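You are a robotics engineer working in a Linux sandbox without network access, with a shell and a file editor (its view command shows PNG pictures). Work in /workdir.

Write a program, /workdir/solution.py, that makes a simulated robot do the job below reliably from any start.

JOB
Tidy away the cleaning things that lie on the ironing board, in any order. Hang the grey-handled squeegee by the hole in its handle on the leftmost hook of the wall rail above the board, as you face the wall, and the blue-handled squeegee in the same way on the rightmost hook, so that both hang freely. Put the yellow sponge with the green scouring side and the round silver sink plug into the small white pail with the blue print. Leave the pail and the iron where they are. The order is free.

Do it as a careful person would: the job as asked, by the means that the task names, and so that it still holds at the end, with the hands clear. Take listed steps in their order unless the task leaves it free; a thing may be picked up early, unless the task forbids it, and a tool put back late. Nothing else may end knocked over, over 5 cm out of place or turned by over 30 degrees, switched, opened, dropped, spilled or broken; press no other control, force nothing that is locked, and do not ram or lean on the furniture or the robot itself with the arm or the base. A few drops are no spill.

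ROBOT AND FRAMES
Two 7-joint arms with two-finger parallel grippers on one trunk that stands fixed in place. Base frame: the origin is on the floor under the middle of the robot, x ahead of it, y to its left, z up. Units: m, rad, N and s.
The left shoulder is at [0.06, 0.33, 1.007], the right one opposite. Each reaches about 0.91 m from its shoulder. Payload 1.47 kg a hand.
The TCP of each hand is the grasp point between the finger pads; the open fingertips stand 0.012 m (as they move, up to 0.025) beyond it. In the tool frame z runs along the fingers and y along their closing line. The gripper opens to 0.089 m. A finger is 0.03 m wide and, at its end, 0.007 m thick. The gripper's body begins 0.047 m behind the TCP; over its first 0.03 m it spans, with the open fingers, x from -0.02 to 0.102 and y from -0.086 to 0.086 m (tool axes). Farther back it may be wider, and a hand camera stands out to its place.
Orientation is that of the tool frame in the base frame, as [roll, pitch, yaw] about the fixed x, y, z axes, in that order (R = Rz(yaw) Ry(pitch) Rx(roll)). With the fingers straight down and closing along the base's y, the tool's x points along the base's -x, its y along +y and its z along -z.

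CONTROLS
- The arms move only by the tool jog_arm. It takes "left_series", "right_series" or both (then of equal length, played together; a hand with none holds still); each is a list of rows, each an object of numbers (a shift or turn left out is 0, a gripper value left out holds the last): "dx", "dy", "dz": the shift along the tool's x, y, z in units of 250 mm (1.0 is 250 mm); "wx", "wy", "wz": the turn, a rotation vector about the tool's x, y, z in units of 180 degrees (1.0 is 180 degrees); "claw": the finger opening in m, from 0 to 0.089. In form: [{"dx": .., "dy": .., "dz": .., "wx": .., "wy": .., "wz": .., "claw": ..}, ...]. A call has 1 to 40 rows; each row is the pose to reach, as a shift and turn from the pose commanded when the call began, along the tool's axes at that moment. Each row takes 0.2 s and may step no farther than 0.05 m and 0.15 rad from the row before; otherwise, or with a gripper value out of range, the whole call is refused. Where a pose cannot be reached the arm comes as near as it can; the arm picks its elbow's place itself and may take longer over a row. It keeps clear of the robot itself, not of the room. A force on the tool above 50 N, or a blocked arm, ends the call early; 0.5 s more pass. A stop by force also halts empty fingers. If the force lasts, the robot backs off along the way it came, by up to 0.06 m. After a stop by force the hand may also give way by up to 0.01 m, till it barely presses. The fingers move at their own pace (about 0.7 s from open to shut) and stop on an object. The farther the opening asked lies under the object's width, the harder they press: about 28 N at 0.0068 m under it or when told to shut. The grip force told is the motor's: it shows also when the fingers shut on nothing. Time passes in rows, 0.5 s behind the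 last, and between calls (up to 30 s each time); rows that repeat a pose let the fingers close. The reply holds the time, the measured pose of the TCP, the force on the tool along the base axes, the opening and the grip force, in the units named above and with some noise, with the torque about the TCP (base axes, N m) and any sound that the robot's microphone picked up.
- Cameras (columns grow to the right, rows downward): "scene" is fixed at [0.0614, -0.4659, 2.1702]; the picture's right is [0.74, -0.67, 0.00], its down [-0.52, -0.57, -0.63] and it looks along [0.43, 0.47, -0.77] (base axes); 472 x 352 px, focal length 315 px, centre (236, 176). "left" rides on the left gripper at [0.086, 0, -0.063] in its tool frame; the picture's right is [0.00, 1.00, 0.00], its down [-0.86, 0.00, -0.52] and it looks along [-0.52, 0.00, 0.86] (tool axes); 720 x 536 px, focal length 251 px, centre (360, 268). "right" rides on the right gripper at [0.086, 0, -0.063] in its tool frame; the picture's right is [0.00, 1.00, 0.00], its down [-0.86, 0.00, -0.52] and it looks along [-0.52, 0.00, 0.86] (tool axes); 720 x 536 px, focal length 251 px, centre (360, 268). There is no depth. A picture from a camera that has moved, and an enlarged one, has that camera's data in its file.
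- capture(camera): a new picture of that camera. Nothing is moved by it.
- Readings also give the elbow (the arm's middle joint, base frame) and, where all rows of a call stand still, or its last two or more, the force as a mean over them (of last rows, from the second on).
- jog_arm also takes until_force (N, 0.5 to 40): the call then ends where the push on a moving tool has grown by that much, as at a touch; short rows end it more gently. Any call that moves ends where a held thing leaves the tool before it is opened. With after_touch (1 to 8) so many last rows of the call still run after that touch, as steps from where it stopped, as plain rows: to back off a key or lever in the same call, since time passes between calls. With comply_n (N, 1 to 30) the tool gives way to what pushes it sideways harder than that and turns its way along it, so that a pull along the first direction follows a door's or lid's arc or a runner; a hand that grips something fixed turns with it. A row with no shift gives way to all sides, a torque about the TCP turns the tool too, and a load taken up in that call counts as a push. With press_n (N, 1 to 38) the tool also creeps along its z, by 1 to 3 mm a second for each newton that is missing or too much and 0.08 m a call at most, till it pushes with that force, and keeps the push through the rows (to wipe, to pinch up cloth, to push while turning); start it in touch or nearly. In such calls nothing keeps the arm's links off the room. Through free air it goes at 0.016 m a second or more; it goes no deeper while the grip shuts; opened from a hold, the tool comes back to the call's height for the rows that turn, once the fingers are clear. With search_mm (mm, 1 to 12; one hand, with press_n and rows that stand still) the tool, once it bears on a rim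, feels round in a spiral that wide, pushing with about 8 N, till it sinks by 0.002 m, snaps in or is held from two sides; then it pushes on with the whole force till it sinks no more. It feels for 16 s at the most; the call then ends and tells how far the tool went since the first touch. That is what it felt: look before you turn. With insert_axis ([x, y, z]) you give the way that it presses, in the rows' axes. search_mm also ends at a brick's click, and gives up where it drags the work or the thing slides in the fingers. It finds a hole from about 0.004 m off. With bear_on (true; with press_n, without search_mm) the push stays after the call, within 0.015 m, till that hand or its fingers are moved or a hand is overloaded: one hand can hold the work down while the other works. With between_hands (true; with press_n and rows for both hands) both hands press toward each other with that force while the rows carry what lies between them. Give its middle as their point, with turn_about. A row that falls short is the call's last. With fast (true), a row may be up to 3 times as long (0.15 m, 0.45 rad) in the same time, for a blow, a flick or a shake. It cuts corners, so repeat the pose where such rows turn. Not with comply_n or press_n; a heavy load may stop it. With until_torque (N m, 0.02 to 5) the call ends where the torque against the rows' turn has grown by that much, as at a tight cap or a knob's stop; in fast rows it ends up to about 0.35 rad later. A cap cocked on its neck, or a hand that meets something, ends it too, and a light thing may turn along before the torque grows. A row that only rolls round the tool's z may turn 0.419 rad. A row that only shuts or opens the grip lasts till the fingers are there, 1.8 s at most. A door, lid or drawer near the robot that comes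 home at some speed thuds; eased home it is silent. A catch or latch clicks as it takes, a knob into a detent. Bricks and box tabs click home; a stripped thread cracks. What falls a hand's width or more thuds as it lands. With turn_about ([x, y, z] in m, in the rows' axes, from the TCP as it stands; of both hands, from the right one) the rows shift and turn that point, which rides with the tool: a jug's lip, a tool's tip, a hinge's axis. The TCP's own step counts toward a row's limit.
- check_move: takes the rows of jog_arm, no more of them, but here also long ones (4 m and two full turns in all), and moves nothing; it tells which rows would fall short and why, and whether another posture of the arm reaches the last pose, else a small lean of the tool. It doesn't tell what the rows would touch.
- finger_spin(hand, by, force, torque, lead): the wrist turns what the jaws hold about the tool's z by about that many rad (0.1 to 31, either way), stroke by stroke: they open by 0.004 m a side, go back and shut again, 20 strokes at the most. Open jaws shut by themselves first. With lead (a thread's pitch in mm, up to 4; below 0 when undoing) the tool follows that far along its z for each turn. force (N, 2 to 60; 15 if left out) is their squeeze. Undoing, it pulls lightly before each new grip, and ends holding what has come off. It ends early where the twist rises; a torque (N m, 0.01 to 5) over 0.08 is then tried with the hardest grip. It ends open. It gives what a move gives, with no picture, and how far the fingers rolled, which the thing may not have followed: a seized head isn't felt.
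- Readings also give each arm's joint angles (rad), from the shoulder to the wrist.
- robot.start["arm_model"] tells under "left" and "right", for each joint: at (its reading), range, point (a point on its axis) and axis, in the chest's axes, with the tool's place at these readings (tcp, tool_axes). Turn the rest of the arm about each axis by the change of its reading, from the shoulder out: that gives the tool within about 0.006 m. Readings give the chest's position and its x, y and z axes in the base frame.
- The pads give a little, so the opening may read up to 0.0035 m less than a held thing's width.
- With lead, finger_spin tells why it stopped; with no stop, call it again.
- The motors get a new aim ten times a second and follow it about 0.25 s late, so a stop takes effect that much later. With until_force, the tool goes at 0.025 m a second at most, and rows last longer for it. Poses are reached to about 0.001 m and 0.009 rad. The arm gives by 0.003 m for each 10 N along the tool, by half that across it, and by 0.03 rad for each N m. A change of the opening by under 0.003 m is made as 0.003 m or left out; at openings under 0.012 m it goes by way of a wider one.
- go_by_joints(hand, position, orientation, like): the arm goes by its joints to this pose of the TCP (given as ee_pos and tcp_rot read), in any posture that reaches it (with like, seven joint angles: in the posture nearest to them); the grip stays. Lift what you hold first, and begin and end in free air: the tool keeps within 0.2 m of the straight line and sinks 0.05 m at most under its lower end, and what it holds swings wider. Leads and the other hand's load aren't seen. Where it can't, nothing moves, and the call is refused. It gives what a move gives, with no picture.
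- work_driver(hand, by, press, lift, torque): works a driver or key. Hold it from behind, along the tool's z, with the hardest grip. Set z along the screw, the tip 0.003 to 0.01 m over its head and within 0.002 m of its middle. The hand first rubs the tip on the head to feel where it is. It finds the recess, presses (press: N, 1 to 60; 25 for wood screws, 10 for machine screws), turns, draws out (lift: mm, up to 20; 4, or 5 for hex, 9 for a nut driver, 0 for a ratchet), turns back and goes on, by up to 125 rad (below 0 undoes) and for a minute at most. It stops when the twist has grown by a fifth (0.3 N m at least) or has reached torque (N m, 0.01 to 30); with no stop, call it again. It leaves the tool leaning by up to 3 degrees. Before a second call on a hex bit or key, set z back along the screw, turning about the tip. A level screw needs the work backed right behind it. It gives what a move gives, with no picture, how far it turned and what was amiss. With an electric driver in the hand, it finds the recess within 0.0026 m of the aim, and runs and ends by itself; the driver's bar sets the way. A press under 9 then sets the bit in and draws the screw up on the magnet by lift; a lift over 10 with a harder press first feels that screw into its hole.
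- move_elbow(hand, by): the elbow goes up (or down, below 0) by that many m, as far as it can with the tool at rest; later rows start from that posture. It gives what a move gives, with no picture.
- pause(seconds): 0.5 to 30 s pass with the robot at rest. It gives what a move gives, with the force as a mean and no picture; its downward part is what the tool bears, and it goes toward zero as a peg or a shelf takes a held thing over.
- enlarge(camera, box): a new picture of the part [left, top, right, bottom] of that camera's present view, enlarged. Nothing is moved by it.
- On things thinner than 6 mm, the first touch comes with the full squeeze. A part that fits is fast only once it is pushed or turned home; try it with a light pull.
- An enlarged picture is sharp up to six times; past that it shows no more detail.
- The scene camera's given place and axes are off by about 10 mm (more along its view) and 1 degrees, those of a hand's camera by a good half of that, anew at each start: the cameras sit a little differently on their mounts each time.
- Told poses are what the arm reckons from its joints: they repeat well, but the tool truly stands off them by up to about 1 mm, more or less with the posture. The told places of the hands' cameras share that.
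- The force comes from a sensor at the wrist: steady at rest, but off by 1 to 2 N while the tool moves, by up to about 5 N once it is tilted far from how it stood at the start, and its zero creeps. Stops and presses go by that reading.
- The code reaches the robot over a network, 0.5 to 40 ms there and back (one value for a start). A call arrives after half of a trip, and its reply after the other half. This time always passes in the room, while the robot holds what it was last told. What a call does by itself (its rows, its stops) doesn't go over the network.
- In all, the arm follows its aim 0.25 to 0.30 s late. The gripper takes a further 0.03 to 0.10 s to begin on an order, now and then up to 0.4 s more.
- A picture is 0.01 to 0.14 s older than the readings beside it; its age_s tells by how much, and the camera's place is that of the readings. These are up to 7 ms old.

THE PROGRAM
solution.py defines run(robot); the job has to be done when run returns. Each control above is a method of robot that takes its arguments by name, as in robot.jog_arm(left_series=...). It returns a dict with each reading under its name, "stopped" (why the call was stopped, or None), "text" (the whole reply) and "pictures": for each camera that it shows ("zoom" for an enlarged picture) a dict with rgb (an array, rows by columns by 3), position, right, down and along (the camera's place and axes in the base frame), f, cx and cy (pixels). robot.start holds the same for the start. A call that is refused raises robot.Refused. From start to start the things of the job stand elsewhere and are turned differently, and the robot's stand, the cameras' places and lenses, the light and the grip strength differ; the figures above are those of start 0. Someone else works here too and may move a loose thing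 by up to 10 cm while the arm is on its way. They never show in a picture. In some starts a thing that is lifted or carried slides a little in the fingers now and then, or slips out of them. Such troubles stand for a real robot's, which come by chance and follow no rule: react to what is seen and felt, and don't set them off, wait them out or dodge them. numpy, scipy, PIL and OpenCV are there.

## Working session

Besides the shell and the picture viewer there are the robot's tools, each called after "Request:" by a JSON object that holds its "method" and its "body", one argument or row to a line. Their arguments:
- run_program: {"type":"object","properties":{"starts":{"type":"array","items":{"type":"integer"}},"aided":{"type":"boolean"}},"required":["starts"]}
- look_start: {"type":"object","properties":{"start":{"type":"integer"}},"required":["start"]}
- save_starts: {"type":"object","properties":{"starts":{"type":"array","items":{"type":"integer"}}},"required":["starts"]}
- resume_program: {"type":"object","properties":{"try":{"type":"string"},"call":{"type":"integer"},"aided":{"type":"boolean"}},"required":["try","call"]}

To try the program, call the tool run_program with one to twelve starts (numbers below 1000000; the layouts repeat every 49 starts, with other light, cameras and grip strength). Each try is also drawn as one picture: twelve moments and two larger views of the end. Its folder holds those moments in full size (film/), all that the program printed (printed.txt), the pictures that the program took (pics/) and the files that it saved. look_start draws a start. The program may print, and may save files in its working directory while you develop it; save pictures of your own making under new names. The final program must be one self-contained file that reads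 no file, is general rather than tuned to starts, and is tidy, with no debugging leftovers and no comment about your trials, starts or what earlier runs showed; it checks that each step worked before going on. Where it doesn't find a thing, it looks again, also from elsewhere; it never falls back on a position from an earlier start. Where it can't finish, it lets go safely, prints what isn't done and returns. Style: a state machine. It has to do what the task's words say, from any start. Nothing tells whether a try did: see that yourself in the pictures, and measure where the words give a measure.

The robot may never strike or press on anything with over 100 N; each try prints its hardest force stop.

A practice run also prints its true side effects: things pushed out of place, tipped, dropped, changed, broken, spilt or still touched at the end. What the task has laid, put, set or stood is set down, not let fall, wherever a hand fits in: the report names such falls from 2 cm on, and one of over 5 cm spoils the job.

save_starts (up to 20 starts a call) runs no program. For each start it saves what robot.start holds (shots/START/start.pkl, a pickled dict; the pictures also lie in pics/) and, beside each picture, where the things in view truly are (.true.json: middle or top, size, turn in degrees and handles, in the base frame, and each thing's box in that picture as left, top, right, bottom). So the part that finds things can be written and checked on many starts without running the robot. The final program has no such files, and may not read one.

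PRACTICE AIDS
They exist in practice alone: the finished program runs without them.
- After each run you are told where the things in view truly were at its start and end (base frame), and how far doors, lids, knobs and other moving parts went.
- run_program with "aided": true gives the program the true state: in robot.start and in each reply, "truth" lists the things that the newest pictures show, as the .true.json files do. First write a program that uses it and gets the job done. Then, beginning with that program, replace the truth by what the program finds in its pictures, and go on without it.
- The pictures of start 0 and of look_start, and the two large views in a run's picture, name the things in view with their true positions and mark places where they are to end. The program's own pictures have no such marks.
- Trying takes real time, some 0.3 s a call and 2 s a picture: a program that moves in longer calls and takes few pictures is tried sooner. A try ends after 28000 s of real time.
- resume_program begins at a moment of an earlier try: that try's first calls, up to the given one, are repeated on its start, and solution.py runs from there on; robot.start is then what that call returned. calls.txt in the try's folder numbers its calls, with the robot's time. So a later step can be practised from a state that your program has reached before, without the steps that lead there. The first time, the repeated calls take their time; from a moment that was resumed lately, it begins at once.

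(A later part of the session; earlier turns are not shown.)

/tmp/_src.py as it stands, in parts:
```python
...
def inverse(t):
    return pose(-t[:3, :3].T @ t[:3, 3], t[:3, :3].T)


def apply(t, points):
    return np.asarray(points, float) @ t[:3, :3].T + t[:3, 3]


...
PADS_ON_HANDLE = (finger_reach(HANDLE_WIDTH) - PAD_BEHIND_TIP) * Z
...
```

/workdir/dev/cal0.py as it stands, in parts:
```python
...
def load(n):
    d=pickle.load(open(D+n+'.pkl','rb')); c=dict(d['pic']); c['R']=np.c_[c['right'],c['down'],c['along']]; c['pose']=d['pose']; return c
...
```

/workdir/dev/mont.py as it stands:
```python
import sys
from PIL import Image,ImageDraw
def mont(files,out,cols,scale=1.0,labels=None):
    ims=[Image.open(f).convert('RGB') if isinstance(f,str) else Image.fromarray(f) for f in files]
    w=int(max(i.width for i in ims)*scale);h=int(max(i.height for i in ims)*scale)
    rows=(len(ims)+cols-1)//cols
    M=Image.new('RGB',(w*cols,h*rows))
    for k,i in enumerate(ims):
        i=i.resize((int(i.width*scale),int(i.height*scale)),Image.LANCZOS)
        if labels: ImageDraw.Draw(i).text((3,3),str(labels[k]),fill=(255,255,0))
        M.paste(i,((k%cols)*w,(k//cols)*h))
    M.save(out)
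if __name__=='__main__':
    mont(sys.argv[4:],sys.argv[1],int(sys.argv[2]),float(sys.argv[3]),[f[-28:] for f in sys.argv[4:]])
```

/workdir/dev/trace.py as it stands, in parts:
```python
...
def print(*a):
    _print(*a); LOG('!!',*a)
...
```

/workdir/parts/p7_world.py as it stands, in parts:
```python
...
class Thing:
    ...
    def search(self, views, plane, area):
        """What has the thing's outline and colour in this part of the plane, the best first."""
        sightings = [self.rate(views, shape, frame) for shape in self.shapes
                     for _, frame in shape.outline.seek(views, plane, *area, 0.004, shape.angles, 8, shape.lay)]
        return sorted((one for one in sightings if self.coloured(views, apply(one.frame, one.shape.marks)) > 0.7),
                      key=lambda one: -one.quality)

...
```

Request:
{"method": "run_program", "body": {
  "starts": [209,231,199,203,210,217,221,243,197,238]
}}

```text
start 209: the program ran to its end; ended at 1012 s after 643 calls; force stops 0; side effects: sponge was dropped, not set down; sponge was let fall 15 cm into its place; picture: runs/035_start209/film.png
truly, at the start (base frame, m): plug middle [0.384, 0.214, 0.893], turned 75.0 degrees; yogurt pail middle [0.553, 0.16, 0.937], turned -107.0 degrees; squeegee middle [0.563, 0.392, 0.892], turned 174.0 degrees; left laundry hook rail hook top [0.74, 0.15, 1.555], turned -90.0 degrees; squeegee middle [0.542, -0.107, 0.892], turned -73.0 degrees; right laundry hook rail hook top [0.74, -0.35, 1.555], turned -90.0 degrees; sponge middle [0.351, 0.363, 0.895], turned -97.0 degrees; pail handle middle [0.508, 0.174, 0.949], turned to -0.0 degrees (shut 0.0, open 200.0); wool wash bottle middle [0.556, 0.607, 1.465], turned -117.0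 degrees
truly, at the end (base frame, m): plug middle [0.579, 0.175, 0.897], turned 44.0 degrees; yogurt pail middle [0.553, 0.16, 0.937], turned -107.0 degrees; squeegee middle [0.735, 0.15, 1.472], turned 90.0 degrees; left laundry hook rail hook top [0.74, 0.15, 1.555], turned -90.0 degrees; squeegee middle [0.735, -0.35, 1.472], turned 90.0 degrees; right laundry hook rail hook top [0.74, -0.35, 1.555], turned -90.0 degrees; sponge middle [0.351, 0.362, 0.895], turned -96.0 degrees
truly, parts that move: pail handle turns from 0 (shut) to 200 (open) degrees: -0 at the start, -0 to -0 on the way, -0 at the end; iron heat dial turns from 0 (shut) to 270 (open) degrees: 0 at the start, 0 to 0 on the way, 0 at the end
the way to the sink plug is planned anew
the way to the sink plug is planned anew
grasp: the sponge is not in the hand
the sponge has slipped from the hand
grasp: the sponge is not in the hand
the sponge has slipped from the hand
grasp: the sponge is not in the hand
the sponge has slipped from the hand
grasp: the sponge is not in the hand
the sponge has slipped from the hand
grasp: the sponge is not in the hand
the sponge has slipped from the hand
grasp: the sponge is not in the hand
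the sponge has slipped from the hand
grasp: the sponge is not in the hand
the sponge has slipped from the hand
not done: sponge

start 231: the program ran to its end; ended at 1123 s after 729 calls; force stops 0; side effects: sponge was dropped, not set down; sponge was let fall 15 cm into its place; picture: runs/035_start231/film.png
truly, at the start (base frame, m): plug middle [0.206, -0.106, 0.893], turned 162.0 degrees; yogurt pail middle [0.347, 0.126, 0.937], turned -90.0 degrees; squeegee middle [0.306, 0.385, 0.892], turned -102.0 degrees; left laundry hook rail hook top [0.59, 0.2, 1.555], turned -90.0 degrees; squeegee middle [0.387, -0.153, 0.892], turned -87.0 degrees; right laundry hook rail hook top [0.59, -0.3, 1.555], turned -90.0 degrees; sponge middle [0.199, 0.176, 0.895], turned 91.0 degrees; pail handle middle [0.3, 0.126, 0.949], turned to -0.0 degrees (shut 0.0, open 200.0); wool wash bottle middle [0.406, 0.657, 1.465], turned -117.0 degrees; iron heat dial middle [0.375, 0.628, 0.939], turned to 0.0 degrees (shut 0.0, open 270.0); wool wash bottle middle [0.502, 0.656, 1.465], turned -98.0 degrees
truly, at the end (base frame, m): plug middle [0.347, 0.154, 0.897], turned 42.0 degrees; yogurt pail middle [0.347, 0.126, 0.937], turned -90.0 degrees; squeegee middle [0.585, 0.2, 1.472], turned 88.0 degrees; left laundry hook rail hook top [0.59, 0.2, 1.555], turned -90.0 degrees; squeegee middle [0.585, -0.3, 1.472], turned 89.0 degrees; right laundry hook rail hook top [0.59, -0.3, 1.555], turned -90.0 degrees; sponge middle [0.201, 0.202, 0.895], turned 86.0 degrees; wool wash bottle middle [0.406, 0.657, 1.465], turned -117.0 degrees; cedar balls box middle [0.397, 0.768, 1.43], turned -93.0 degrees; iron heat dial middle [0.375, 0.628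, 0.939], turned to 0.0 degrees (shut 0.0, open 270.0); wool wash bottle middle [0.502, 0.656, 1.465], turned -98.0 degrees; cedar balls box middle [0.477, 0.769, 1.43], turned -89.0 degrees; iron middle [0.36, 0.628, 0.936], turned 0.0 degrees
truly, parts that move: pail handle turns from 0 (shut) to 200 (open) degrees: -0 at the start, -0 to -0 on the way, -0 at the end; iron heat dial turns from 0 (shut) to 270 (open) degrees: 0 at the start, 0 to 0 on the way, 0 at the end
grasp: the sponge is not in the hand
the sponge has slipped from the hand
grasp: the sponge is not in the hand
the sponge has slipped from the hand
grasp: the sponge is not in the hand
the sponge has slipped from the hand
approach: the right hand did not get there: out of reach
grasp: the sponge is not in the hand
the sponge has slipped from the hand
grasp: the sponge is not in the hand
the sponge has slipped from the hand
grasp: the sponge is not in the hand
the sponge has slipped from the hand
not done: sponge

start 199: the program ran to its end; ended at 1080 s after 727 calls; force stops 0; side effects: sponge was dropped, not set down; sponge was let fall 15 cm into its place; picture: runs/035_start199/film.png
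truly, at the start (base frame, m): plug middle [0.307, -0.013, 0.893], turned 175.0 degrees; yogurt pail middle [0.56, 0.084, 0.937], turned -73.0 degrees; squeegee middle [0.511, 0.345, 0.892], turned -72.0 degrees; left laundry hook rail hook top [0.69, 0.1, 1.555], turned -90.0 degrees; squeegee middle [0.47, -0.194, 0.892], turned 6.0 degrees; right laundry hook rail hook top [0.69, -0.4, 1.555], turned -90.0 degrees; sponge middle [0.326, 0.098, 0.895], turned -12.0 degrees; wool wash bottle middle [0.506, 0.557, 1.465], turned -117.0 degrees; wool wash bottle middle [0.602, 0.556, 1.465], turned -98.0 degrees; pail handle middle [0.515, 0.071, 0.949], turned to -0.0 degrees (shut 0.0, open 200.0); cedar balls box middle [0.497, 0.668, 1.43], turned -93.0 degrees; iron heat dial middle [0.475, 0.614, 0.939], turned to 0.0 degrees (shut 0.0, open 270.0)
truly, at the end (base frame, m): plug middle [0.575, 0.108, 0.897], turned 56.0 degrees; yogurt pail middle [0.56, 0.084, 0.937], turned -73.0 degrees; squeegee middle [0.685, 0.1, 1.472], turned 89.0 degrees; left laundry hook rail hook top [0.69, 0.1, 1.555], turned -90.0 degrees; squeegee middle [0.685, -0.4, 1.472], turned 89.0 degrees; right laundry hook rail hook top [0.69, -0.4, 1.555], turned -90.0 degrees; sponge middle [0.334, 0.17, 0.895], turned -12.0 degrees; cedar balls box middle [0.497, 0.668, 1.43], turned -93.0 degrees; wool wash bottle middle [0.506, 0.557, 1.465], turned -117.0 degrees
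truly, parts that move: pail handle turns from 0 (shut) to 200 (open) degrees: -0 at the start, -0 to -0 on the way, -0 at the end; iron heat dial turns from 0 (shut) to 270 (open) degrees: 0 at the start, 0 to 0 on the way, 0 at the end
grasp: the sponge is not in the hand
the sponge has slipped from the hand
grasp: the sponge is not in the hand
the sponge has slipped from the hand
grasp: the sponge is not in the hand
the sponge has slipped from the hand
grasp: the sponge is not in the hand
the sponge has slipped from the hand
grasp: the sponge is not in the hand
the sponge has slipped from the hand
the way to the sponge is planned anew
grasp: the sponge is not in the hand
the sponge has slipped from the hand
sight_hook: the hook is not seen clearly
not done: sponge

start 203: the program ran to its end; ended at 974 s after 665 calls; force stops 0; side effects: sponge was dropped, not set down; sponge was let fall 15 cm into its place; picture: runs/035_start203/film.png
truly, at the start (base frame, m): plug middle [0.358, -0.134, 0.893], turned 147.0 degrees; yogurt pail middle [0.58, -0.038, 0.937], turned -90.0 degrees; squeegee middle [0.466, 0.25, 0.892], turned 173.0 degrees; left laundry hook rail hook top [0.74, 0.15, 1.555], turned -90.0 degrees; squeegee middle [0.579, -0.323, 0.892], turned 4.0 degrees; right laundry hook rail hook top [0.74, -0.35, 1.555], turned -90.0 degrees; sponge middle [0.399, -0.013, 0.895], turned -21.0 degrees; iron heat dial middle [0.525, 0.491, 0.939], turned to 0.0 degrees (shut 0.0, open 270.0); iron middle [0.51, 0.491, 0.936], turned 0.0 degrees
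truly, at the end (base frame, m): plug middle [0.607, -0.023, 0.897], turned -33.0 degrees; yogurt pail middle [0.58, -0.038, 0.937], turned -90.0 degrees; squeegee middle [0.735, 0.15, 1.472], turned 88.0 degrees; left laundry hook rail hook top [0.74, 0.15, 1.555], turned -90.0 degrees; squeegee middle [0.735, -0.35, 1.472], turned 89.0 degrees; right laundry hook rail hook top [0.74, -0.35, 1.555], turned -90.0 degrees; sponge middle [0.396, -0.014, 0.895], turned -18.0 degrees
truly, parts that move: iron heat dial turns from 0 (shut) to 270 (open) degrees: 0 at the start, 0 to 0 on the way, 0 at the end; pail handle turns from 0 (shut) to 200 (open) degrees: -0 at the start, -0 to -0 on the way, -0 at the end
grasp: the sponge is not in the hand
the sponge has slipped from the hand
grasp: the sponge is not in the hand
the sponge has slipped from the hand
grasp: the sponge is not in the hand
the sponge has slipped from the hand
grasp: the sponge is not in the hand
the sponge has slipped from the hand
grasp: the sponge is not in the hand
the sponge has slipped from the hand
grasp: the sponge is not in the hand
the sponge has slipped from the hand
grasp: the sponge is not in the hand
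the sponge has slipped from the hand
not done: sponge

start 210: the program ran to its end; ended at 1004 s after 657 calls; force stops 0; side effects: sponge was dropped, not set down; sponge was let fall 15 cm into its place; picture: runs/035_start210/film.png
truly, at the start (base frame, m): plug middle [0.35, -0.027, 0.893], turned 173.0 degrees; yogurt pail middle [0.58, -0.012, 0.937], turned -90.0 degrees; squeegee middle [0.436, 0.265, 0.892], turned 107.0 degrees; left laundry hook rail hook top [0.74, 0.25, 1.555], turned -90.0 degrees; squeegee middle [0.479, -0.2, 0.892], turned 179.0 degrees; right laundry hook rail hook top [0.74, -0.25, 1.555], turned -90.0 degrees; sponge middle [0.39, 0.068, 0.895], turned 0.0 degrees; iron heat dial middle [0.525, 0.517, 0.939], turned to 0.0 degrees (shut 0.0, open 270.0); iron middle [0.51, 0.517, 0.936], turned 0.0 degrees
truly, at the end (base frame, m): yogurt pail middle [0.58, -0.012, 0.937], turned -90.0 degrees; squeegee middle [0.735, 0.25, 1.472], turned 89.0 degrees; left laundry hook rail hook top [0.74, 0.25, 1.555], turned -90.0 degrees; squeegee middle [0.735, -0.25, 1.472], turned 89.0 degrees; right laundry hook rail hook top [0.74, -0.25, 1.555], turned -90.0 degrees; sponge middle [0.342, 0.068, 0.895], turned -3.0 degrees
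truly, parts that move: iron heat dial turns from 0 (shut) to 270 (open) degrees: 0 at the start, 0 to 0 on the way, 0 at the end; pail handle turns from 0 (shut) to 200 (open) degrees: -0 at the start, -0 to -0 on the way, -0 at the end
grasp: the sponge is not in the hand
the sponge has slipped from the hand
grasp: the sponge is not in the hand
the sponge has slipped from the hand
grasp: the sponge is not in the hand
the sponge has slipped from the hand
grasp: the sponge is not in the hand
the sponge has slipped from the hand
grasp: the sponge is not in the hand
the sponge has slipped from the hand
grasp: the sponge is not in the hand
the sponge has slipped from the hand
grasp: the sponge is not in the hand
the sponge has slipped from the hand
not done: sponge

start 217: the program ran to its end; ended at 1551 s after 1059 calls; force stops 0; side effects: sponge was dropped, not set down; sponge was let fall 15 cm into its place; picture: runs/035_start217/film.png
truly, at the start (base frame, m): plug middle [0.313, -0.15, 0.893], turned 16.0 degrees; yogurt pail middle [0.583, 0.055, 0.937], turned 92.0 degrees; squeegee middle [0.393, 0.337, 0.892], turned -130.0 degrees; left laundry hook rail hook top [0.69, 0.1, 1.555], turned -90.0 degrees; squeegee middle [0.519, -0.184, 0.892], turned -177.0 degrees; right laundry hook rail hook top [0.69, -0.4, 1.555], turned -90.0 degrees; sponge middle [0.324, 0.072, 0.895], turned -97.0 degrees; wool wash bottle middle [0.506, 0.557, 1.465], turned -117.0 degrees; iron heat dial middle [0.475, 0.576, 0.939], turned to 0.0 degrees (shut 0.0, open 270.0); wool wash bottle middle [0.602, 0.556, 1.465], turned -98.0 degrees; cedar balls box middle [0.497, 0.668, 1.43], turned -93.0 degrees; iron middle [0.46, 0.576,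 0.936], turned 0.0 degrees
truly, at the end (base frame, m): plug middle [0.596, 0.078, 0.897], turned -125.0 degrees; yogurt pail middle [0.583, 0.055, 0.937], turned 92.0 degrees; squeegee middle [0.685, 0.1, 1.472], turned 89.0 degrees; left laundry hook rail hook top [0.69, 0.1, 1.555], turned -90.0 degrees; squeegee middle [0.685, -0.4, 1.472], turned 90.0 degrees; right laundry hook rail hook top [0.69, -0.4, 1.555], turned -90.0 degrees; sponge middle [0.325, 0.072, 0.895], turned -98.0 degrees; wool wash bottle middle [0.506, 0.557, 1.465], turned -117.0 degrees; cedar balls box middle [0.497, 0.668, 1.43], turned -93.0 degrees; iron heat dial middle [0.475, 0.576, 0.939], turned to 0.0 degrees (shut 0.0, open 270.0); cedar balls box middle [0.577, 0.669, 1.43], turned -89.0 degrees; wool wash bottle middle [0.602, 0.556, 1.465], turned -98.0 degrees; ironing starch bottle middle [0.505, 0.775, 1.47], turned -75.0 degrees; iron middle [0.46, 0.576, 0.936], turned 0.0 degrees
truly, parts that move: iron heat dial turns from 0 (shut) to 270 (open) degrees: 0 at the start, 0 to 0 on the way, 0 at the end; pail handle turns from 0 (shut) to 200 (open) degrees: -0 at the start, -0 to -0 on the way, -0 at the end
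the way to the sink plug is planned anew
grasp: the sponge is not in the hand
the sponge has slipped from the hand
grasp: the sponge is not in the hand
the sponge has slipped from the hand
grasp: the sponge is not in the hand
the sponge has slipped from the hand
grasp: the sponge is not in the hand
the sponge has slipped from the hand
grasp: the sponge is not in the hand
the sponge has slipped from the hand
grasp: the sponge is not in the hand
the sponge has slipped from the hand
grasp: the sponge is not in the hand
the sponge has slipped from the hand
thread: the hole has missed the hook
sight_hook: the left arm finds no free way
sight_hook: the left arm finds no free way
sight_hook: the left arm finds no free way
grasp: the left hand did not get there: stopped in row 3 (left hand): the held thing left the tool; the commanded pose is now the measured one
the grey squeegee has slipped from the hand
thread: the left hand did not get there: out of reach
sight_hook: the left arm finds no free way
sight_hook: the left arm finds no free way
sight_hook: the left arm finds no free way
thread: the left hand did not get there: out of reach
sight_hook: the left arm finds no free way
sight_hook: the left arm finds no free way
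sight_hook: the left arm finds no free way
grasp: the left hand did not get there: stopped in row 5 (left hand): the held thing left the tool; the commanded pose is now the measured one
the grey squeegee has slipped from the hand
grasp: the right hand did not get there: stopped in row 2 (right hand): the held thing left the tool; the commanded pose is now the measured one
the blue squeegee has slipped from the hand
grasp: the right hand did not get there: stopped in row 3 (right hand): the held thing left the tool; the commanded pose is now the measured one
the blue squeegee has slipped from the hand
not done: sponge

start 221: the program ran to its end; ended at 1050 s after 687 calls; force stops 0; side effects: sponge was dropped, not set down; sponge was let fall 15 cm into its place; picture: runs/035_start221/film.png
truly, at the start (base frame, m): plug middle [0.285, -0.232, 0.893], turned 81.0 degrees; yogurt pail middle [0.454, -0.132, 0.937], turned -160.0 degrees; squeegee middle [0.354, 0.169, 0.892], turned 31.0 degrees; left laundry hook rail hook top [0.64, 0.15, 1.555], turned -90.0 degrees; squeegee middle [0.428, -0.385, 0.892], turned 6.0 degrees; right laundry hook rail hook top [0.64, -0.35, 1.555], turned -90.0 degrees; sponge middle [0.289, -0.083, 0.895], turned 88.0 degrees; iron heat dial middle [0.425, 0.415, 0.939], turned to 0.0 degrees (shut 0.0, open 270.0); iron middle [0.41, 0.415, 0.936], turned 0.0 degrees; wool wash bottle middle [0.456, 0.607, 1.465], turned -117.0 degrees; pail handle middle [0.438, -0.088, 0.949], turned to -0.0 degrees (shut 0.0, open 200.0); wool wash bottle middle [0.552, 0.606, 1.465], turned -98.0 degrees
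truly, at the end (base frame, m): yogurt pail middle [0.454, -0.132, 0.937], turned -160.0 degrees; squeegee middle [0.635, 0.15, 1.472], turned 89.0 degrees; left laundry hook rail hook top [0.64, 0.15, 1.555], turned -90.0 degrees; squeegee middle [0.635, -0.35, 1.472], turned 89.0 degrees; right laundry hook rail hook top [0.64, -0.35, 1.555], turned -90.0 degrees; sponge middle [0.291, -0.042, 0.895], turned 89.0 degrees; wool wash bottle middle [0.456, 0.607, 1.465], turned -117.0 degrees
truly, parts that move: iron heat dial turns from 0 (shut) to 270 (open) degrees: 0 at the start, 0 to 0 on the way, 0 at the end; pail handle turns from 0 (shut) to 200 (open) degrees: -0 at the start, -0 to -0 on the way, -0 at the end
align: the sink plug is not where it was
grasp: the sponge is not in the hand
the sponge has slipped from the hand
grasp: the sponge is not in the hand
the sponge has slipped from the hand
grasp: the sponge is not in the hand
the sponge has slipped from the hand
grasp: the sponge is not in the hand
the sponge has slipped from the hand
grasp: the sponge is not in the hand
the sponge has slipped from the hand
grasp: the sponge is not in the hand
the sponge has slipped from the hand
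grasp: the sponge is not in the hand
the sponge has slipped from the hand
not done: sponge

start 243: the program ran to its end; ended at 933 s after 652 calls; force stops 0; side effects: sponge was dropped, not set down; sponge was let fall 15 cm into its place; picture: runs/035_start243/film.png
truly, at the start (base frame, m): plug middle [0.362, -0.095, 0.893], turned -159.0 degrees; yogurt pail middle [0.571, -0.052, 0.937], turned -69.0 degrees; squeegee middle [0.498, 0.255, 0.892], turned 58.0 degrees; left laundry hook rail hook top [0.69, 0.2, 1.555], turned -90.0 degrees; squeegee middle [0.4, -0.283, 0.892], turned -6.0 degrees; right laundry hook rail hook top [0.69, -0.3, 1.555], turned -90.0 degrees; sponge middle [0.355, 0.017, 0.895], turned -103.0 degrees; iron heat dial middle [0.475, 0.503, 0.939], turned to 0.0 degrees (shut 0.0, open 270.0); iron middle [0.46, 0.503, 0.936], turned 0.0 degrees; wool wash bottle middle [0.506, 0.657, 1.465], turned -117.0 degrees; pail handle middle [0.527, -0.069, 0.949], turned to -0.0 degrees (shut 0.0, open 200.0)
truly, at the end (base frame, m): yogurt pail middle [0.571, -0.052, 0.937], turned -69.0 degrees; squeegee middle [0.685, 0.2, 1.472], turned 89.0 degrees; left laundry hook rail hook top [0.69, 0.2, 1.555], turned -90.0 degrees; squeegee middle [0.685, -0.3, 1.472], turned 90.0 degrees; right laundry hook rail hook top [0.69, -0.3, 1.555], turned -90.0 degrees; sponge middle [0.456, 0.062, 0.895], turned -101.0 degrees; wool wash bottle middle [0.506, 0.657, 1.465], turned -117.0 degrees; cedar balls box middle [0.497, 0.768, 1.43], turned -93.0 degrees
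truly, parts that move: iron heat dial turns from 0 (shut) to 270 (open) degrees: 0 at the start, 0 to 0 on the way, 0 at the end; pail handle turns from 0 (shut) to 200 (open) degrees: -0 at the start, -0 to -0 on the way, -0 at the end
grasp: the sponge is not in the hand
the sponge has slipped from the hand
grasp: the sponge is not in the hand
the sponge has slipped from the hand
grasp: the sponge is not in the hand
the sponge has slipped from the hand
the way to the sponge is planned anew
the way to the sponge is planned anew
grasp: the sponge is not in the hand
the sponge has slipped from the hand
grasp: the sponge is not in the hand
the sponge has slipped from the hand
thread: the hole has missed the hook
not done: sponge

start 197: the program ran to its end; ended at 938 s after 628 calls; force stops 0; side effects: sponge was dropped, not set down; sponge was let fall 15 cm into its place; picture: runs/035_start197/film.png
truly, at the start (base frame, m): plug middle [0.201, -0.183, 0.893], turned 177.0 degrees; yogurt pail middle [0.442, 0.023, 0.937], turned -102.0 degrees; squeegee middle [0.301, 0.267, 0.892], turned -156.0 degrees; left laundry hook rail hook top [0.64, 0.15, 1.555], turned -90.0 degrees; squeegee middle [0.418, -0.252, 0.892], turned -69.0 degrees; right laundry hook rail hook top [0.64, -0.35, 1.555], turned -90.0 degrees; sponge middle [0.268, 0.043, 0.895], turned -141.0 degrees; iron heat dial middle [0.367, 0.529, 0.939], turned to 0.0 degrees (shut 0.0, open 270.0); wool wash bottle middle [0.456, 0.607, 1.465], turned -117.0 degrees; iron middle [0.352, 0.529, 0.936], turned 0.0 degrees; wool wash bottle middle [0.552, 0.606, 1.465], turned -98.0 degrees; pail handle middle [0.396, 0.033, 0.949], turned to -0.0 degrees (shut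 0.0, open 200.0)
truly, at the end (base frame, m): plug middle [0.443, 0.051, 0.897], turned 57.0 degrees; yogurt pail middle [0.442, 0.023, 0.937], turned -102.0 degrees; squeegee middle [0.635, 0.15, 1.472], turned 90.0 degrees; left laundry hook rail hook top [0.64, 0.15, 1.555], turned -90.0 degrees; squeegee middle [0.635, -0.35, 1.472], turned 90.0 degrees; right laundry hook rail hook top [0.64, -0.35, 1.555], turned -90.0 degrees; sponge middle [0.237, -0.015, 0.895], turned -147.0 degrees; wool wash bottle middle [0.456, 0.607, 1.465], turned -117.0 degrees; cedar balls box middle [0.447, 0.718, 1.43], turned -93.0 degrees
truly, parts that move: iron heat dial turns from 0 (shut) to 270 (open) degrees: 0 at the start, 0 to 0 on the way, 0 at the end; pail handle turns from 0 (shut) to 200 (open) degrees: -0 at the start, -0 to -0 on the way, -0 at the end
grasp: the sponge is not in the hand
the sponge has slipped from the hand
the way to the sponge is planned anew
grasp: the sponge is not in the hand
the sponge has slipped from the hand
grasp: the sponge is not in the hand
the sponge has slipped from the hand
grasp: the sponge is not in the hand
the sponge has slipped from the hand
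grasp: the sponge is not in the hand
the sponge has slipped from the hand
grasp: the sponge is not in the hand
the sponge has slipped from the hand
not done: sponge

start 238: the program ran to its end; ended at 1313 s after 950 calls; force stops 0; side effects: sponge was dropped, not set down; sponge was let fall 15 cm into its place; picture: runs/035_start238/film.png
truly, at the start (base frame, m): plug middle [0.385, -0.022, 0.893], turned -42.0 degrees; yogurt pail middle [0.547, 0.0, 0.937], turned -90.0 degrees; squeegee middle [0.496, 0.289, 0.892], turned -122.0 degrees; left laundry hook rail hook top [0.64, 0.15, 1.555], turned -90.0 degrees; squeegee middle [0.433, -0.243, 0.892], turned 20.0 degrees; right laundry hook rail hook top [0.64, -0.35, 1.555], turned -90.0 degrees; sponge middle [0.357, 0.08, 0.895], turned 0.0 degrees; wool wash bottle middle [0.456, 0.607, 1.465], turned -117.0 degrees; iron heat dial middle [0.492, 0.529, 0.939], turned to 0.0 degrees (shut 0.0, open 270.0); wool wash bottle middle [0.552, 0.606, 1.465], turned -98.0 degrees; iron middle [0.477, 0.529, 0.936], turned 0.0 degrees
truly, at the end (base frame, m): plug middle [0.564, 0.025, 0.897], turned -45.0 degrees; yogurt pail middle [0.547, 0.0, 0.937], turned -90.0 degrees; squeegee middle [0.635, 0.15, 1.472], turned 89.0 degrees; left laundry hook rail hook top [0.64, 0.15, 1.555], turned -90.0 degrees; squeegee middle [0.635, -0.35, 1.472], turned 89.0 degrees; right laundry hook rail hook top [0.64, -0.35, 1.555], turned -90.0 degrees; sponge middle [0.355, 0.075, 0.895], turned 2.0 degrees; wool wash bottle middle [0.456, 0.607, 1.465], turned -117.0 degrees; cedar balls box middle [0.447, 0.718, 1.43], turned -93.0 degrees
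truly, parts that move: iron heat dial turns from 0 (shut) to 270 (open) degrees: 0 at the start, 0 to 0 on the way, 0 at the end; pail handle turns from 0 (shut) to 200 (open) degrees: -0 at the start, -0 to -0 on the way, -0 at the end
grasp: the sponge is not in the hand
the sponge has slipped from the hand
grasp: the sponge is not in the hand
the sponge has slipped from the hand
grasp: the sponge is not in the hand
the sponge has slipped from the hand
grasp: the sponge is not in the hand
the sponge has slipped from the hand
grasp: the sponge is not in the hand
the sponge has slipped from the hand
grasp: the sponge is not in the hand
the sponge has slipped from the hand
grasp: the sponge is not in the hand
the sponge has slipped from the hand
the way to the blue squeegee is planned anew
the way to the blue squeegee is planned anew
grasp: the right hand did not get there: stopped in row 5 (right hand): the held thing left the tool; the commanded pose is now the measured one
the blue squeegee has slipped from the hand
thread: the hole has missed the hook
sight_hook: the right hand did not get there: stopped in row 3 (right hand): the held thing left the tool; the commanded pose is now the measured one
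the blue squeegee has slipped from the hand
thread: the hole has missed the hook
thread: the hole has missed the hook
not done: sponge
```

```bash
cd /workdir && grep -h "# held 0.05" runs/035*/log.txt | awk '{print $4}' | sort -n | uniq -c | tr '\n' ' '; echo; grep -v "jog\|view\|# feel\|found\|JOINT" runs/035_start217/log.txt | awk '/approach.*grey/{f=1} f' | grep -v "> set_up\|> check_goals\|> choose\|> carry\|> recover\|> align\|> grasp\|> survey" | cut -c1-130 | head -90
```

```text
      1 1.4       4 1.5       2 1.6       5 1.7      11 1.8       9 1.9       5 2.0      10 2.1      11 2.2       5 2.3       9 2.4      14 2.5      11 2.6       6 2.7       7 2.8       4 2.9       3 3.0       3 3.1       4 3.2       2 3.3       2 3.4 
> approach t=662 call 419 grey squeegee left lean 54 cost 3.5 
  # gap 0.0293 28.1
> sight_hook t=691 call 434
  # handle [ -4.4  -0.3   5.1  16.1  -3.8 -36.2] 0.43
  # Style(entry=20, spin=-18, last=82, cost=0.7371428571428571) [-0.977 -0.668  0.691  1.637  1.141  0.702 -0.74 ]
  # hook [0.6897 0.0968 1.5556] [ 1.8 -5.5  1.5] 0.26
> thread t=706 call 449
  # handle [  1.   -0.2   2.   -3.1 -24.4  -1.5] 0.45
  # handle [ 0.   0.2 -0.   0.4 -4.   1.1] 0.42
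  # handle [ 0.8 -0.3 -1.1  4.5  2.7 -1.4] 0.39
  # guide [-0.2  0.6  0.5] [0. 0. 0.] [-20.9  -0.4  25.4] [-21.1  -0.   25. ]
  # handle [  0.1  -0.1   0.2   5.9 -12.   -0.1] 0.4
  # guide [-1.6  1.9  0.6] [0. 0. 0.] [-20.   -0.1  21.7] [-20.2  -0.   21.5]
  # handle [ 0.1  0.   0.1  5.1 -8.3  0.7] 0.39
  # guide [-2.6  1.9  1.3] [0. 0. 0.] [-19.2  -0.4  19.1] [-19.2  -0.   18. ]
  # guide [-2.4  1.7  1.3] [-0.3  0.4 -0.1] [-19.2  -0.4  19. ] [-19.2  -0.   18. ]
  # guide [-1.7  1.9  2. ] [-0.5  0.7 -0.2] [-19.2  -0.5  18.7] [-19.2  -0.   18. ]
  # guide [-0.6  1.1  1.1] [-0.7  1.1 -0.3] [-19.3  -0.4  18.6] [-19.2  -0.   18. ]
  # handle [  0.4   0.4   2.7   3.2 -43.8   5. ] 0.41
  # guide [0.  0.  0.7] [-0.7  1.1 -0.3] [-18.2   0.2  14.7] [-18.1   0.   14.5]
  # handle [ -0.4   0.4   2.4   2.5 -27.6   5.5] 0.4
  # guide [ 0.9 -0.1  1.1] [-0.7  1.1 -0.3] [-17.4   1.5  11.3] [-17.2  -0.   11.8]
  # handle [  0.5   0.7   3.9  -1.5 -58.7   7.5] 0.41
!! thread: the hole has missed the hook
> sight_hook t=757 call 497
  # handle [-1.   0.1  0.2 -7.6  5.7  2. ] 0.44
!! sight_hook: the left arm finds no free way
> sight_hook t=760 call 500
  # handle [ 0.   0.   0.  -5.   3.1 -0.4] 0.46
!! sight_hook: the left arm finds no free way
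> sight_hook t=764 call 503
  # handle [ 0.  -0.2  0.  -2.   0.5 -1.9] 0.45
!! sight_hook: the left arm finds no free way
> go_to_place t=767 call 506
> set_down t=776 call 511
   stopped: stopped in row 31 (left hand): the force on the tool changed by as much as was asked; the commanded pose now lies on t
> approach t=793 call 517 grey squeegee left lean 54 cost 3.5 
  # gap 0.0293 27.6
   stopped: stopped in row 3 (left hand): the held thing left the tool; the commanded pose is now the measured one
!! grasp: the left hand did not get there: stopped in row 3 (left hand): the held thing left the tool; the commanded pose is now t
!! the grey squeegee has slipped from the hand
> approach t=844 call 551 grey squeegee left lean 54 cost 3.8 
  # gap 0.0293 28.3
> sight_hook t=883 call 572
  # handle [ -4.   -0.6   4.6  11.1  -0.3 -37.1] 0.4
  # Style(entry=20, spin=-18, last=82, cost=0.7371428571428571) [-0.883 -0.616  0.686  1.637  1.038  0.632 -0.702]
  # hook [0.6903 0.0974 1.5558] [0.6 0.6 0.1] 0.26
> thread t=899 call 588
  # handle [   3.2   -0.1   10.1   -4.7 -149.1   -0.8] 0.47
  # handle [ 0.1 -0.1 -0.   2.8 -6.9 -0.2] 0.43
!! thread: the left hand did not get there: out of reach
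> sight_hook t=914 call 598
  # handle [ 0.5 -0.  -0.8 -0.8  9.5 -1.1] 0.45
!! sight_hook: the left arm finds no free way
> sight_hook t=917 call 601
  # handle [-0.2 -0.1  0.1 -0.7 -2.8 -0.9] 0.44
!! sight_hook: the left arm finds no free way
> sight_hook t=920 call 604
  # handle [-0.3 -0.1  0.3 -1.9 -3.9 -0.1] 0.45
!! sight_hook: the left arm finds no free way
> go_to_place t=924 call 607
> set_down t=934 call 611
   stopped: stopped in row 30 (left hand): the force on the tool changed by as much as was asked; the commanded pose now lies on t
> approach t=950 call 617 grey squeegee left lean 54 cost 3.4 
  # gap 0.0293 28.2
> sight_hook t=972 call 633
  # handle [ -4.4  -0.2   7.8   8.6 -45.2 -35.5] 0.41
  # Style(entry=20, spin=-18, last=82, cost=0.7371428571428571) [-0.45  -0.457  0.504  1.651  0.504  0.497 -0.389]
  # hook [0.6898 0.0978 1.5559] [-0.5  0.4  0.1] 0.27
> thread t=986 call 646
  # handle [   2.7    0.2   14.6   -8.1 -217.9    3.8] 0.48
!! thread: the left hand did not get there: out of reach
> sight_hook t=997 call 652
  # handle [  1.   -0.4   3.2  -1.6 -40.8  -1. ] 0.47
!! sight_hook: the left arm finds no free way
> sight_hook t=1000 call 655
  # handle [-0.   0.   0.1  0.8 -5.   0.2] 0.45
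!! sight_hook: the left arm finds no free way
> sight_hook t=1003 call 658
  # handle [ 0.   0.   0.2 -0.1 -6.4  0.8] 0.46
!! sight_hook: the left arm finds no free way
> go_to_place t=1006 call 661
> set_down t=1015 call 665
   stopped: stopped in row 30 (left hand): the force on the tool changed by as much as was asked; the commanded pose now lies on t
> approach t=1032 call 671 grey squeegee left lean 54 cost 3.0 
  # gap 0.0293 27.5
   stopped: stopped in row 5 (left hand): the held thing left the tool; the commanded pose is now the measured one
   text: ['heard: thud']
!! grasp: the left hand did not get there: stopped in row 5 (left hand): the held thing left the tool; the commanded pose is now t
!! the grey squeegee has slipped from the hand
```

```bash
cd /workdir && grep -h "# hook" runs/03[45]*/log.txt | awk '{print $NF}' | sort -n | tr '\n' ' '; grep -B8 -A1 "hook is not seen" runs/035_start199/log.txt | cut -c1-150; grep -B7 "sight_hook: the right" runs/035_start238/log.txt | cut -c1-150; grep -B6 "approach: the right hand" runs/035_start231/log.txt | cut -c1-200
```

```text
0.09 0.17 0.2 0.23 0.26 0.26 0.26 0.26 0.26 0.26 0.27 0.27 0.28 0.28 0.28 0.28 0.28 0.28 0.28 0.28 0.29 0.3 0.3 0.3 0.3 0.3 0.31 0.31 0.32 0.32 0.32 0.33 0.34 0.34 0.34 0.34     jog 6 pred 0.13 plan 0.38
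    jog 1 pred 0.04 plan 0.24
    jog 10 pred 0.02 plan 0.04
  # Style(entry=14, spin=0, last=82, cost=0.24) [ 2.253  0.764 -2.302  1.843  0.913  0.148 -0.339]
    view 87
    view 88
    view 89
  # hook [0.6918 0.1005 1.5552] [ 4.5 -0.5  1.7] 0.09
!! sight_hook: the hook is not seen clearly
> recover t=731 call 438
    view 113
  # handle [ 5.8 -0.  -2.5 -0.8 -0.1  0.4] 0.38
    jog 4 pred 0.01 plan 0.18
  # Style(entry=14, spin=0, last=82, cost=0.24) [ 0.759 -0.691 -0.264  1.803 -0.885  0.764  0.641]
    view 114
   stopped: stopped in row 3 (right hand): the held thing left the tool; the commanded pose is now the measured one
   text: ['heard: thud, thud']
!! sight_hook: the right hand did not get there: stopped in row 3 (right hand): the held thing left the tool; the commanded pose is now the measured o
> choose t=441 call 266
> approach t=441 call 266 sponge right lean -12 cost 2.4 
    jog 12 pred 0.01 plan 0.02
    jog 3 pred 0.01 plan 0.19
    jog 3 pred 0.02 plan 0.23
   JOINT off 0.37 dt 1.9 [ 0.716 -0.208 -0.096  1.676 -0.321  1.984 -1.662] [ 1.0557  0.0035 -0.1039  1.6838 -0.2862  1.9213 -1.3977] [ 0.85   0.002  0.101  1.684 -0.288  1.922 -1.398]
!! approach: the right hand did not get there: out of reach
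```

```bash
cd /workdir && cat > dev/stat.py <<'EOF'
import glob,re,sys,collections
for r in sorted(sum((glob.glob(f'runs/{p}_start*') for p in sys.argv[1:]),[])):
    L=open(r+'/log.txt').read().split('\n'); out=[]; cur=None; st=None
    for l in L:
        if l.startswith('>'):
            st=l.split()[1]
            if st=='approach': name=l.split()[5][0]+re.search(r'lean (-?\d+)',l).group(1)
            if st=='let_go' and cur: out.append('%s e%s s%s F%.0f h%.1f ok'%(*cur,)); cur=None
        m=re.search(r'entry=(\d+), spin=(-?\d+)',l)
        if m: cur=[name,m.group(1),m.group(2),0,0]; g=0
        if cur and '# guide' in l:
            g+=1; cur[3]=max(cur[3],sum(float(x)**2 for x in re.search(r'\[(.*?)\]',l).group(1).split())**.5)
        if cur and '# handle' in l and st=='thread' and g: cur[4]=max(cur[4],sum(float(x)**2 for x in re.search(r'\[(.*?)\]',l).group(1).split()[:3])**.5)
        if cur and l.startswith('!!'): out.append('%s e%s s%s F%.0f h%.1f '%(*cur,)+l[3:].replace('the ','')[:28].upper()); cur=None
    print(r[5:],' | '.join(out))
EOF
python3 dev/stat.py 030 031 034 035
```

```text
030_start18 g66 e14 s36 F7 h1.7 ok | b54 e14 s0 F7 h2.1 ok
030_start19 g66 e20 s0 F9 h2.0 ok | b66 e20 s0 F6 h2.0 ok
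030_start30 b66 e14 s0 F8 h2.1 ok | g66 e20 s0 F5 h1.4 ok
030_start6 b54 e14 s0 F5 h1.1 ok | g54 e14 s0 F2 h1.2 ok
031_start107 b60 e14 s0 F4 h1.0 ok | g60 e20 s18 F0 h4.1 THREAD: HOLE HAS MISSED HOOK | g60 e20 s18 F4 h1.1 ok
031_start120 b60 e20 s0 F6 h0.8 ok | g66 e14 s-18 F7 h0.5 ok
031_start121 g66 e14 s-18 F2 h0.9 ok | b60 e20 s0 F8 h1.6 ok
031_start124 g66 e14 s0 F8 h0.8 ok | b60 e20 s0 F7 h2.1 ok
031_start131 g60 e20 s-18 F6 h0.9 ok | b60 e14 s0 F1 h5.9 THREAD: HOLE HAS MISSED HOOK | b60 e20 s0 F4 h4.7 THREAD: HOLE HAS MISSED HOOK | b60 e14 s0 F4 h0.8 ok
031_start132 b60 e20 s0 F0 h0.0 THREAD: RIGHT HAND DID NOT G | b60 e20 s0 F15 h2.4 THREAD: RIGHT HAND DID NOT G | g66 e20 s0 F1 h7.3 THREAD: HOLE HAS MISSED HOOK | g66 e20 s-18 F6 h1.2 ok
031_start139 
031_start141 g48 e20 s0 F6 h1.7 ok | b48 e20 s0 F5 h1.0 ok
031_start143 g48 e20 s0 F5 h0.8 ok | b48 e20 s0 F2 h0.9 ok
031_start144 g66 e20 s-18 F4 h1.2 ok | b60 e20 s0 F4 h1.3 ok
034_start212 g54 e14 s0 F4 h1.2 ok | b54 e14 s0 F5 h1.1 ok
034_start230 b66 e14 s0 F5 h1.0 ok | g66 e20 s0 F5 h1.1 ok
034_start236 g60 e14 s-18 F6 h1.3 ok | b60 e14 s0 F6 h1.4 ok
034_start237 b48 e14 s0 F5 h0.6 ok | g66 e14 s36 F5 h0.9 ok
035_start197 b48 e20 s0 F4 h1.1 ok | g60 e8 s0 F5 h0.9 ok
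035_start199 g66 e14 s0 F0 h0.0 SIGHT_HOOK: HOOK IS NOT SEEN | g66 e14 s0 F6 h1.2 ok | b60 e14 s0 F5 h2.2 ok
035_start203 g60 e20 s-18 F9 h1.2 ok | b60 e14 s0 F5 h1.9 ok
035_start209 g66 e14 s0 F6 h1.6 ok | b60 e14 s0 F7 h1.4 ok
035_start210 g60 e14 s0 F6 h0.9 ok | b60 e14 s0 F4 h0.9 ok
035_start217 g54 e20 s-18 F3 h4.0 THREAD: HOLE HAS MISSED HOOK | g54 e20 s-18 F0 h0.0 THREAD: LEFT HAND DID NOT GE | g54 e20 s-18 F0 h0.0 THREAD: LEFT HAND DID NOT GE | g60 e20 s0 F5 h1.1 ok | b60 e14 s0 F6 h0.9 ok
035_start221 g60 e14 s0 F5 h1.3 ok | b60 e8 s0 F6 h1.4 ok
035_start231 g54 e14 s0 F5 h0.8 ok | b60 e8 s0 F6 h1.4 ok
035_start238 b60 e14 s0 F3 h3.1 THREAD: HOLE HAS MISSED HOOK | b60 e14 s0 F0 h0.0 SIGHT_HOOK: RIGHT HAND DID N | b60 e8 s0 F5 h5.8 THREAD: HOLE HAS MISSED HOOK | b60 e14 s0 F5 h6.1 THREAD: HOLE HAS MISSED HOOK | b60 e14 s0 F7 h2.7 ok | g60 e8 s0 F5 h0.9 ok
035_start243 b54 e14 s0 F5 h0.7 ok | g60 e14 s0 F1 h6.2 THREAD: HOLE HAS MISSED HOOK | g60 e14 s0 F7 h2.6 ok
```

```bash
cd /workdir && cat > dev/pads.py <<'EOF'
from devlib import *
for r in sys.argv[1:]:
    last=None; print(r)
    for p in sorted(glob.glob(f'runs/{r}/v*pkl')):
        d=pickle.load(open(p,'rb')); H=d['held']; n=os.path.basename(p)[:-4]
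        if H is None or not any(k in n for k in('sight','thread','swing')): 
            if last is not None: print('   --',n)
            last=None; continue
        T=inverse(H); x=np.r_[apply(T,PADS_ON_HANDLE)[[0,2]]*1e3,np.degrees(np.arctan2(T[0,2],-T[2,2]))]
        if last is None or (np.abs(x-last)>[2,1.2,4]).any(): print('  ',n,x.round(1),d['gap']); last=x
EOF
python3 dev/pads.py 035_start238 035_start243 031_start131
```

```text
035_start238
   v101_sight_hook_right [-91.7   5.5  60. ] 0.0283
   v102_sight_hook_right [-82.8   3.1  56.9] 0.0283
   v106_thread_right [-90.9   2.2  54.1] 0.0273
   v113_sight_hook_right [-89.5   2.5  49.8] 0.0265
   v114_sight_hook_right [-95.3   5.   49.8] 0.0265
   -- v115_survey_right
   v122_sight_hook_right [-85.2   5.8  60. ] 0.0283
   v123_sight_hook_right [-85.1   2.   61.3] 0.0281
   v127_thread_right [-87.1   0.3  60.7] 0.0281
   v132_thread_right [-87.2  -1.2  60.6] 0.0281
   v133_sight_hook_right [-85.5  -0.4  56.4] 0.0281
   v144_sight_hook_right [-86.    0.3  50.8] 0.0281
   v159_swing_right [-86.5   1.7  45.6] 0.0281
   v163_swing_right [-85.6   1.5  41.4] 0.0281
   v165_swing_right [-85.5   1.2  35.4] 0.0281
   -- v166_check_goals_right
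   v175_sight_hook_left [-84.5   6.1  60.1] 0.0289
   v176_sight_hook_left [-84.5   2.6  62.3] 0.0289
   v188_swing_left [-82.3   3.3  58.5] 0.0289
   v191_swing_left [-81.9   3.8  53.8] 0.0289
   v194_swing_left [-81.9   4.7  48.4] 0.0289
   -- v197_check_goals_left
035_start243
   v073_sight_hook_right [-79.   6.  54.] 0.0287
   v074_sight_hook_right [-78.5   3.3  55.1] 0.0287
   v088_swing_right [-78.    3.3  50.3] 0.0287
   v090_swing_right [-77.4   3.6  44.3] 0.0287
   v094_swing_right [-77.2   3.8  39.9] 0.0287
   -- v095_check_goals_right
   v104_sight_hook_left [-86.5   6.2  60.1] 0.0284
   v105_sight_hook_left [-83.5   4.4  60.7] 0.0284
   v111_thread_left [-82.8   3.   61.1] 0.0284
   v112_sight_hook_left [-81.8   3.1  56.7] 0.0284
   v125_swing_left [-81.4   3.5  51.3] 0.0284
   v127_swing_left [-81.1   3.5  46. ] 0.0284
   v129_swing_left [-80.8   4.3  39.1] 0.0284
   v131_swing_left [-80.2   4.   33.8] 0.0287
   v133_swing_left [-80.2   5.1  29.8] 0.0287
   -- v134_check_goals_left
031_start131
   v076_sight_hook_left [-77.5   5.9  60.1] 0.0293
   v077_sight_hook_left [-74.9   1.9  61.7] 0.0293
   v081_thread_left [-75.4   3.6  56.8] 0.0293
   v091_swing_left [-76.    4.8  51.7] 0.0293
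   v094_swing_left [-74.8   4.4  46. ] 0.0293
   -- v096_check_hook_left
   v105_sight_hook_right [-77.8   6.3  59.9] 0.0293
   v106_sight_hook_right [-77.1   4.8  60.1] 0.0293
   v110_thread_right [-76.8   2.9  58.8] 0.0293
   v113_sight_hook_right [-75.3   3.1  53.9] 0.0293
   v118_thread_right [-76.3   3.9  49.4] 0.0288
   v119_thread_right [-76.9   5.3  45.8] 0.0288
   v122_sight_hook_right [-77.1   6.2  41.1] 0.0288
   -- v124_go_to_place_right
   v129_sight_hook_right [-75.7   6.2  59.8] 0.0293
   v130_sight_hook_right [-73.4   2.6  60.5] 0.0293
   v134_thread_right [-74.6   4.1  54.2] 0.0293
   v143_swing_right [-74.2   3.9  49.8] 0.0293
   v145_swing_right [-73.6   4.7  43.4] 0.0293
   v147_swing_right [-73.2   4.5  38.7] 0.0293
   -- v151_check_hook_right
```

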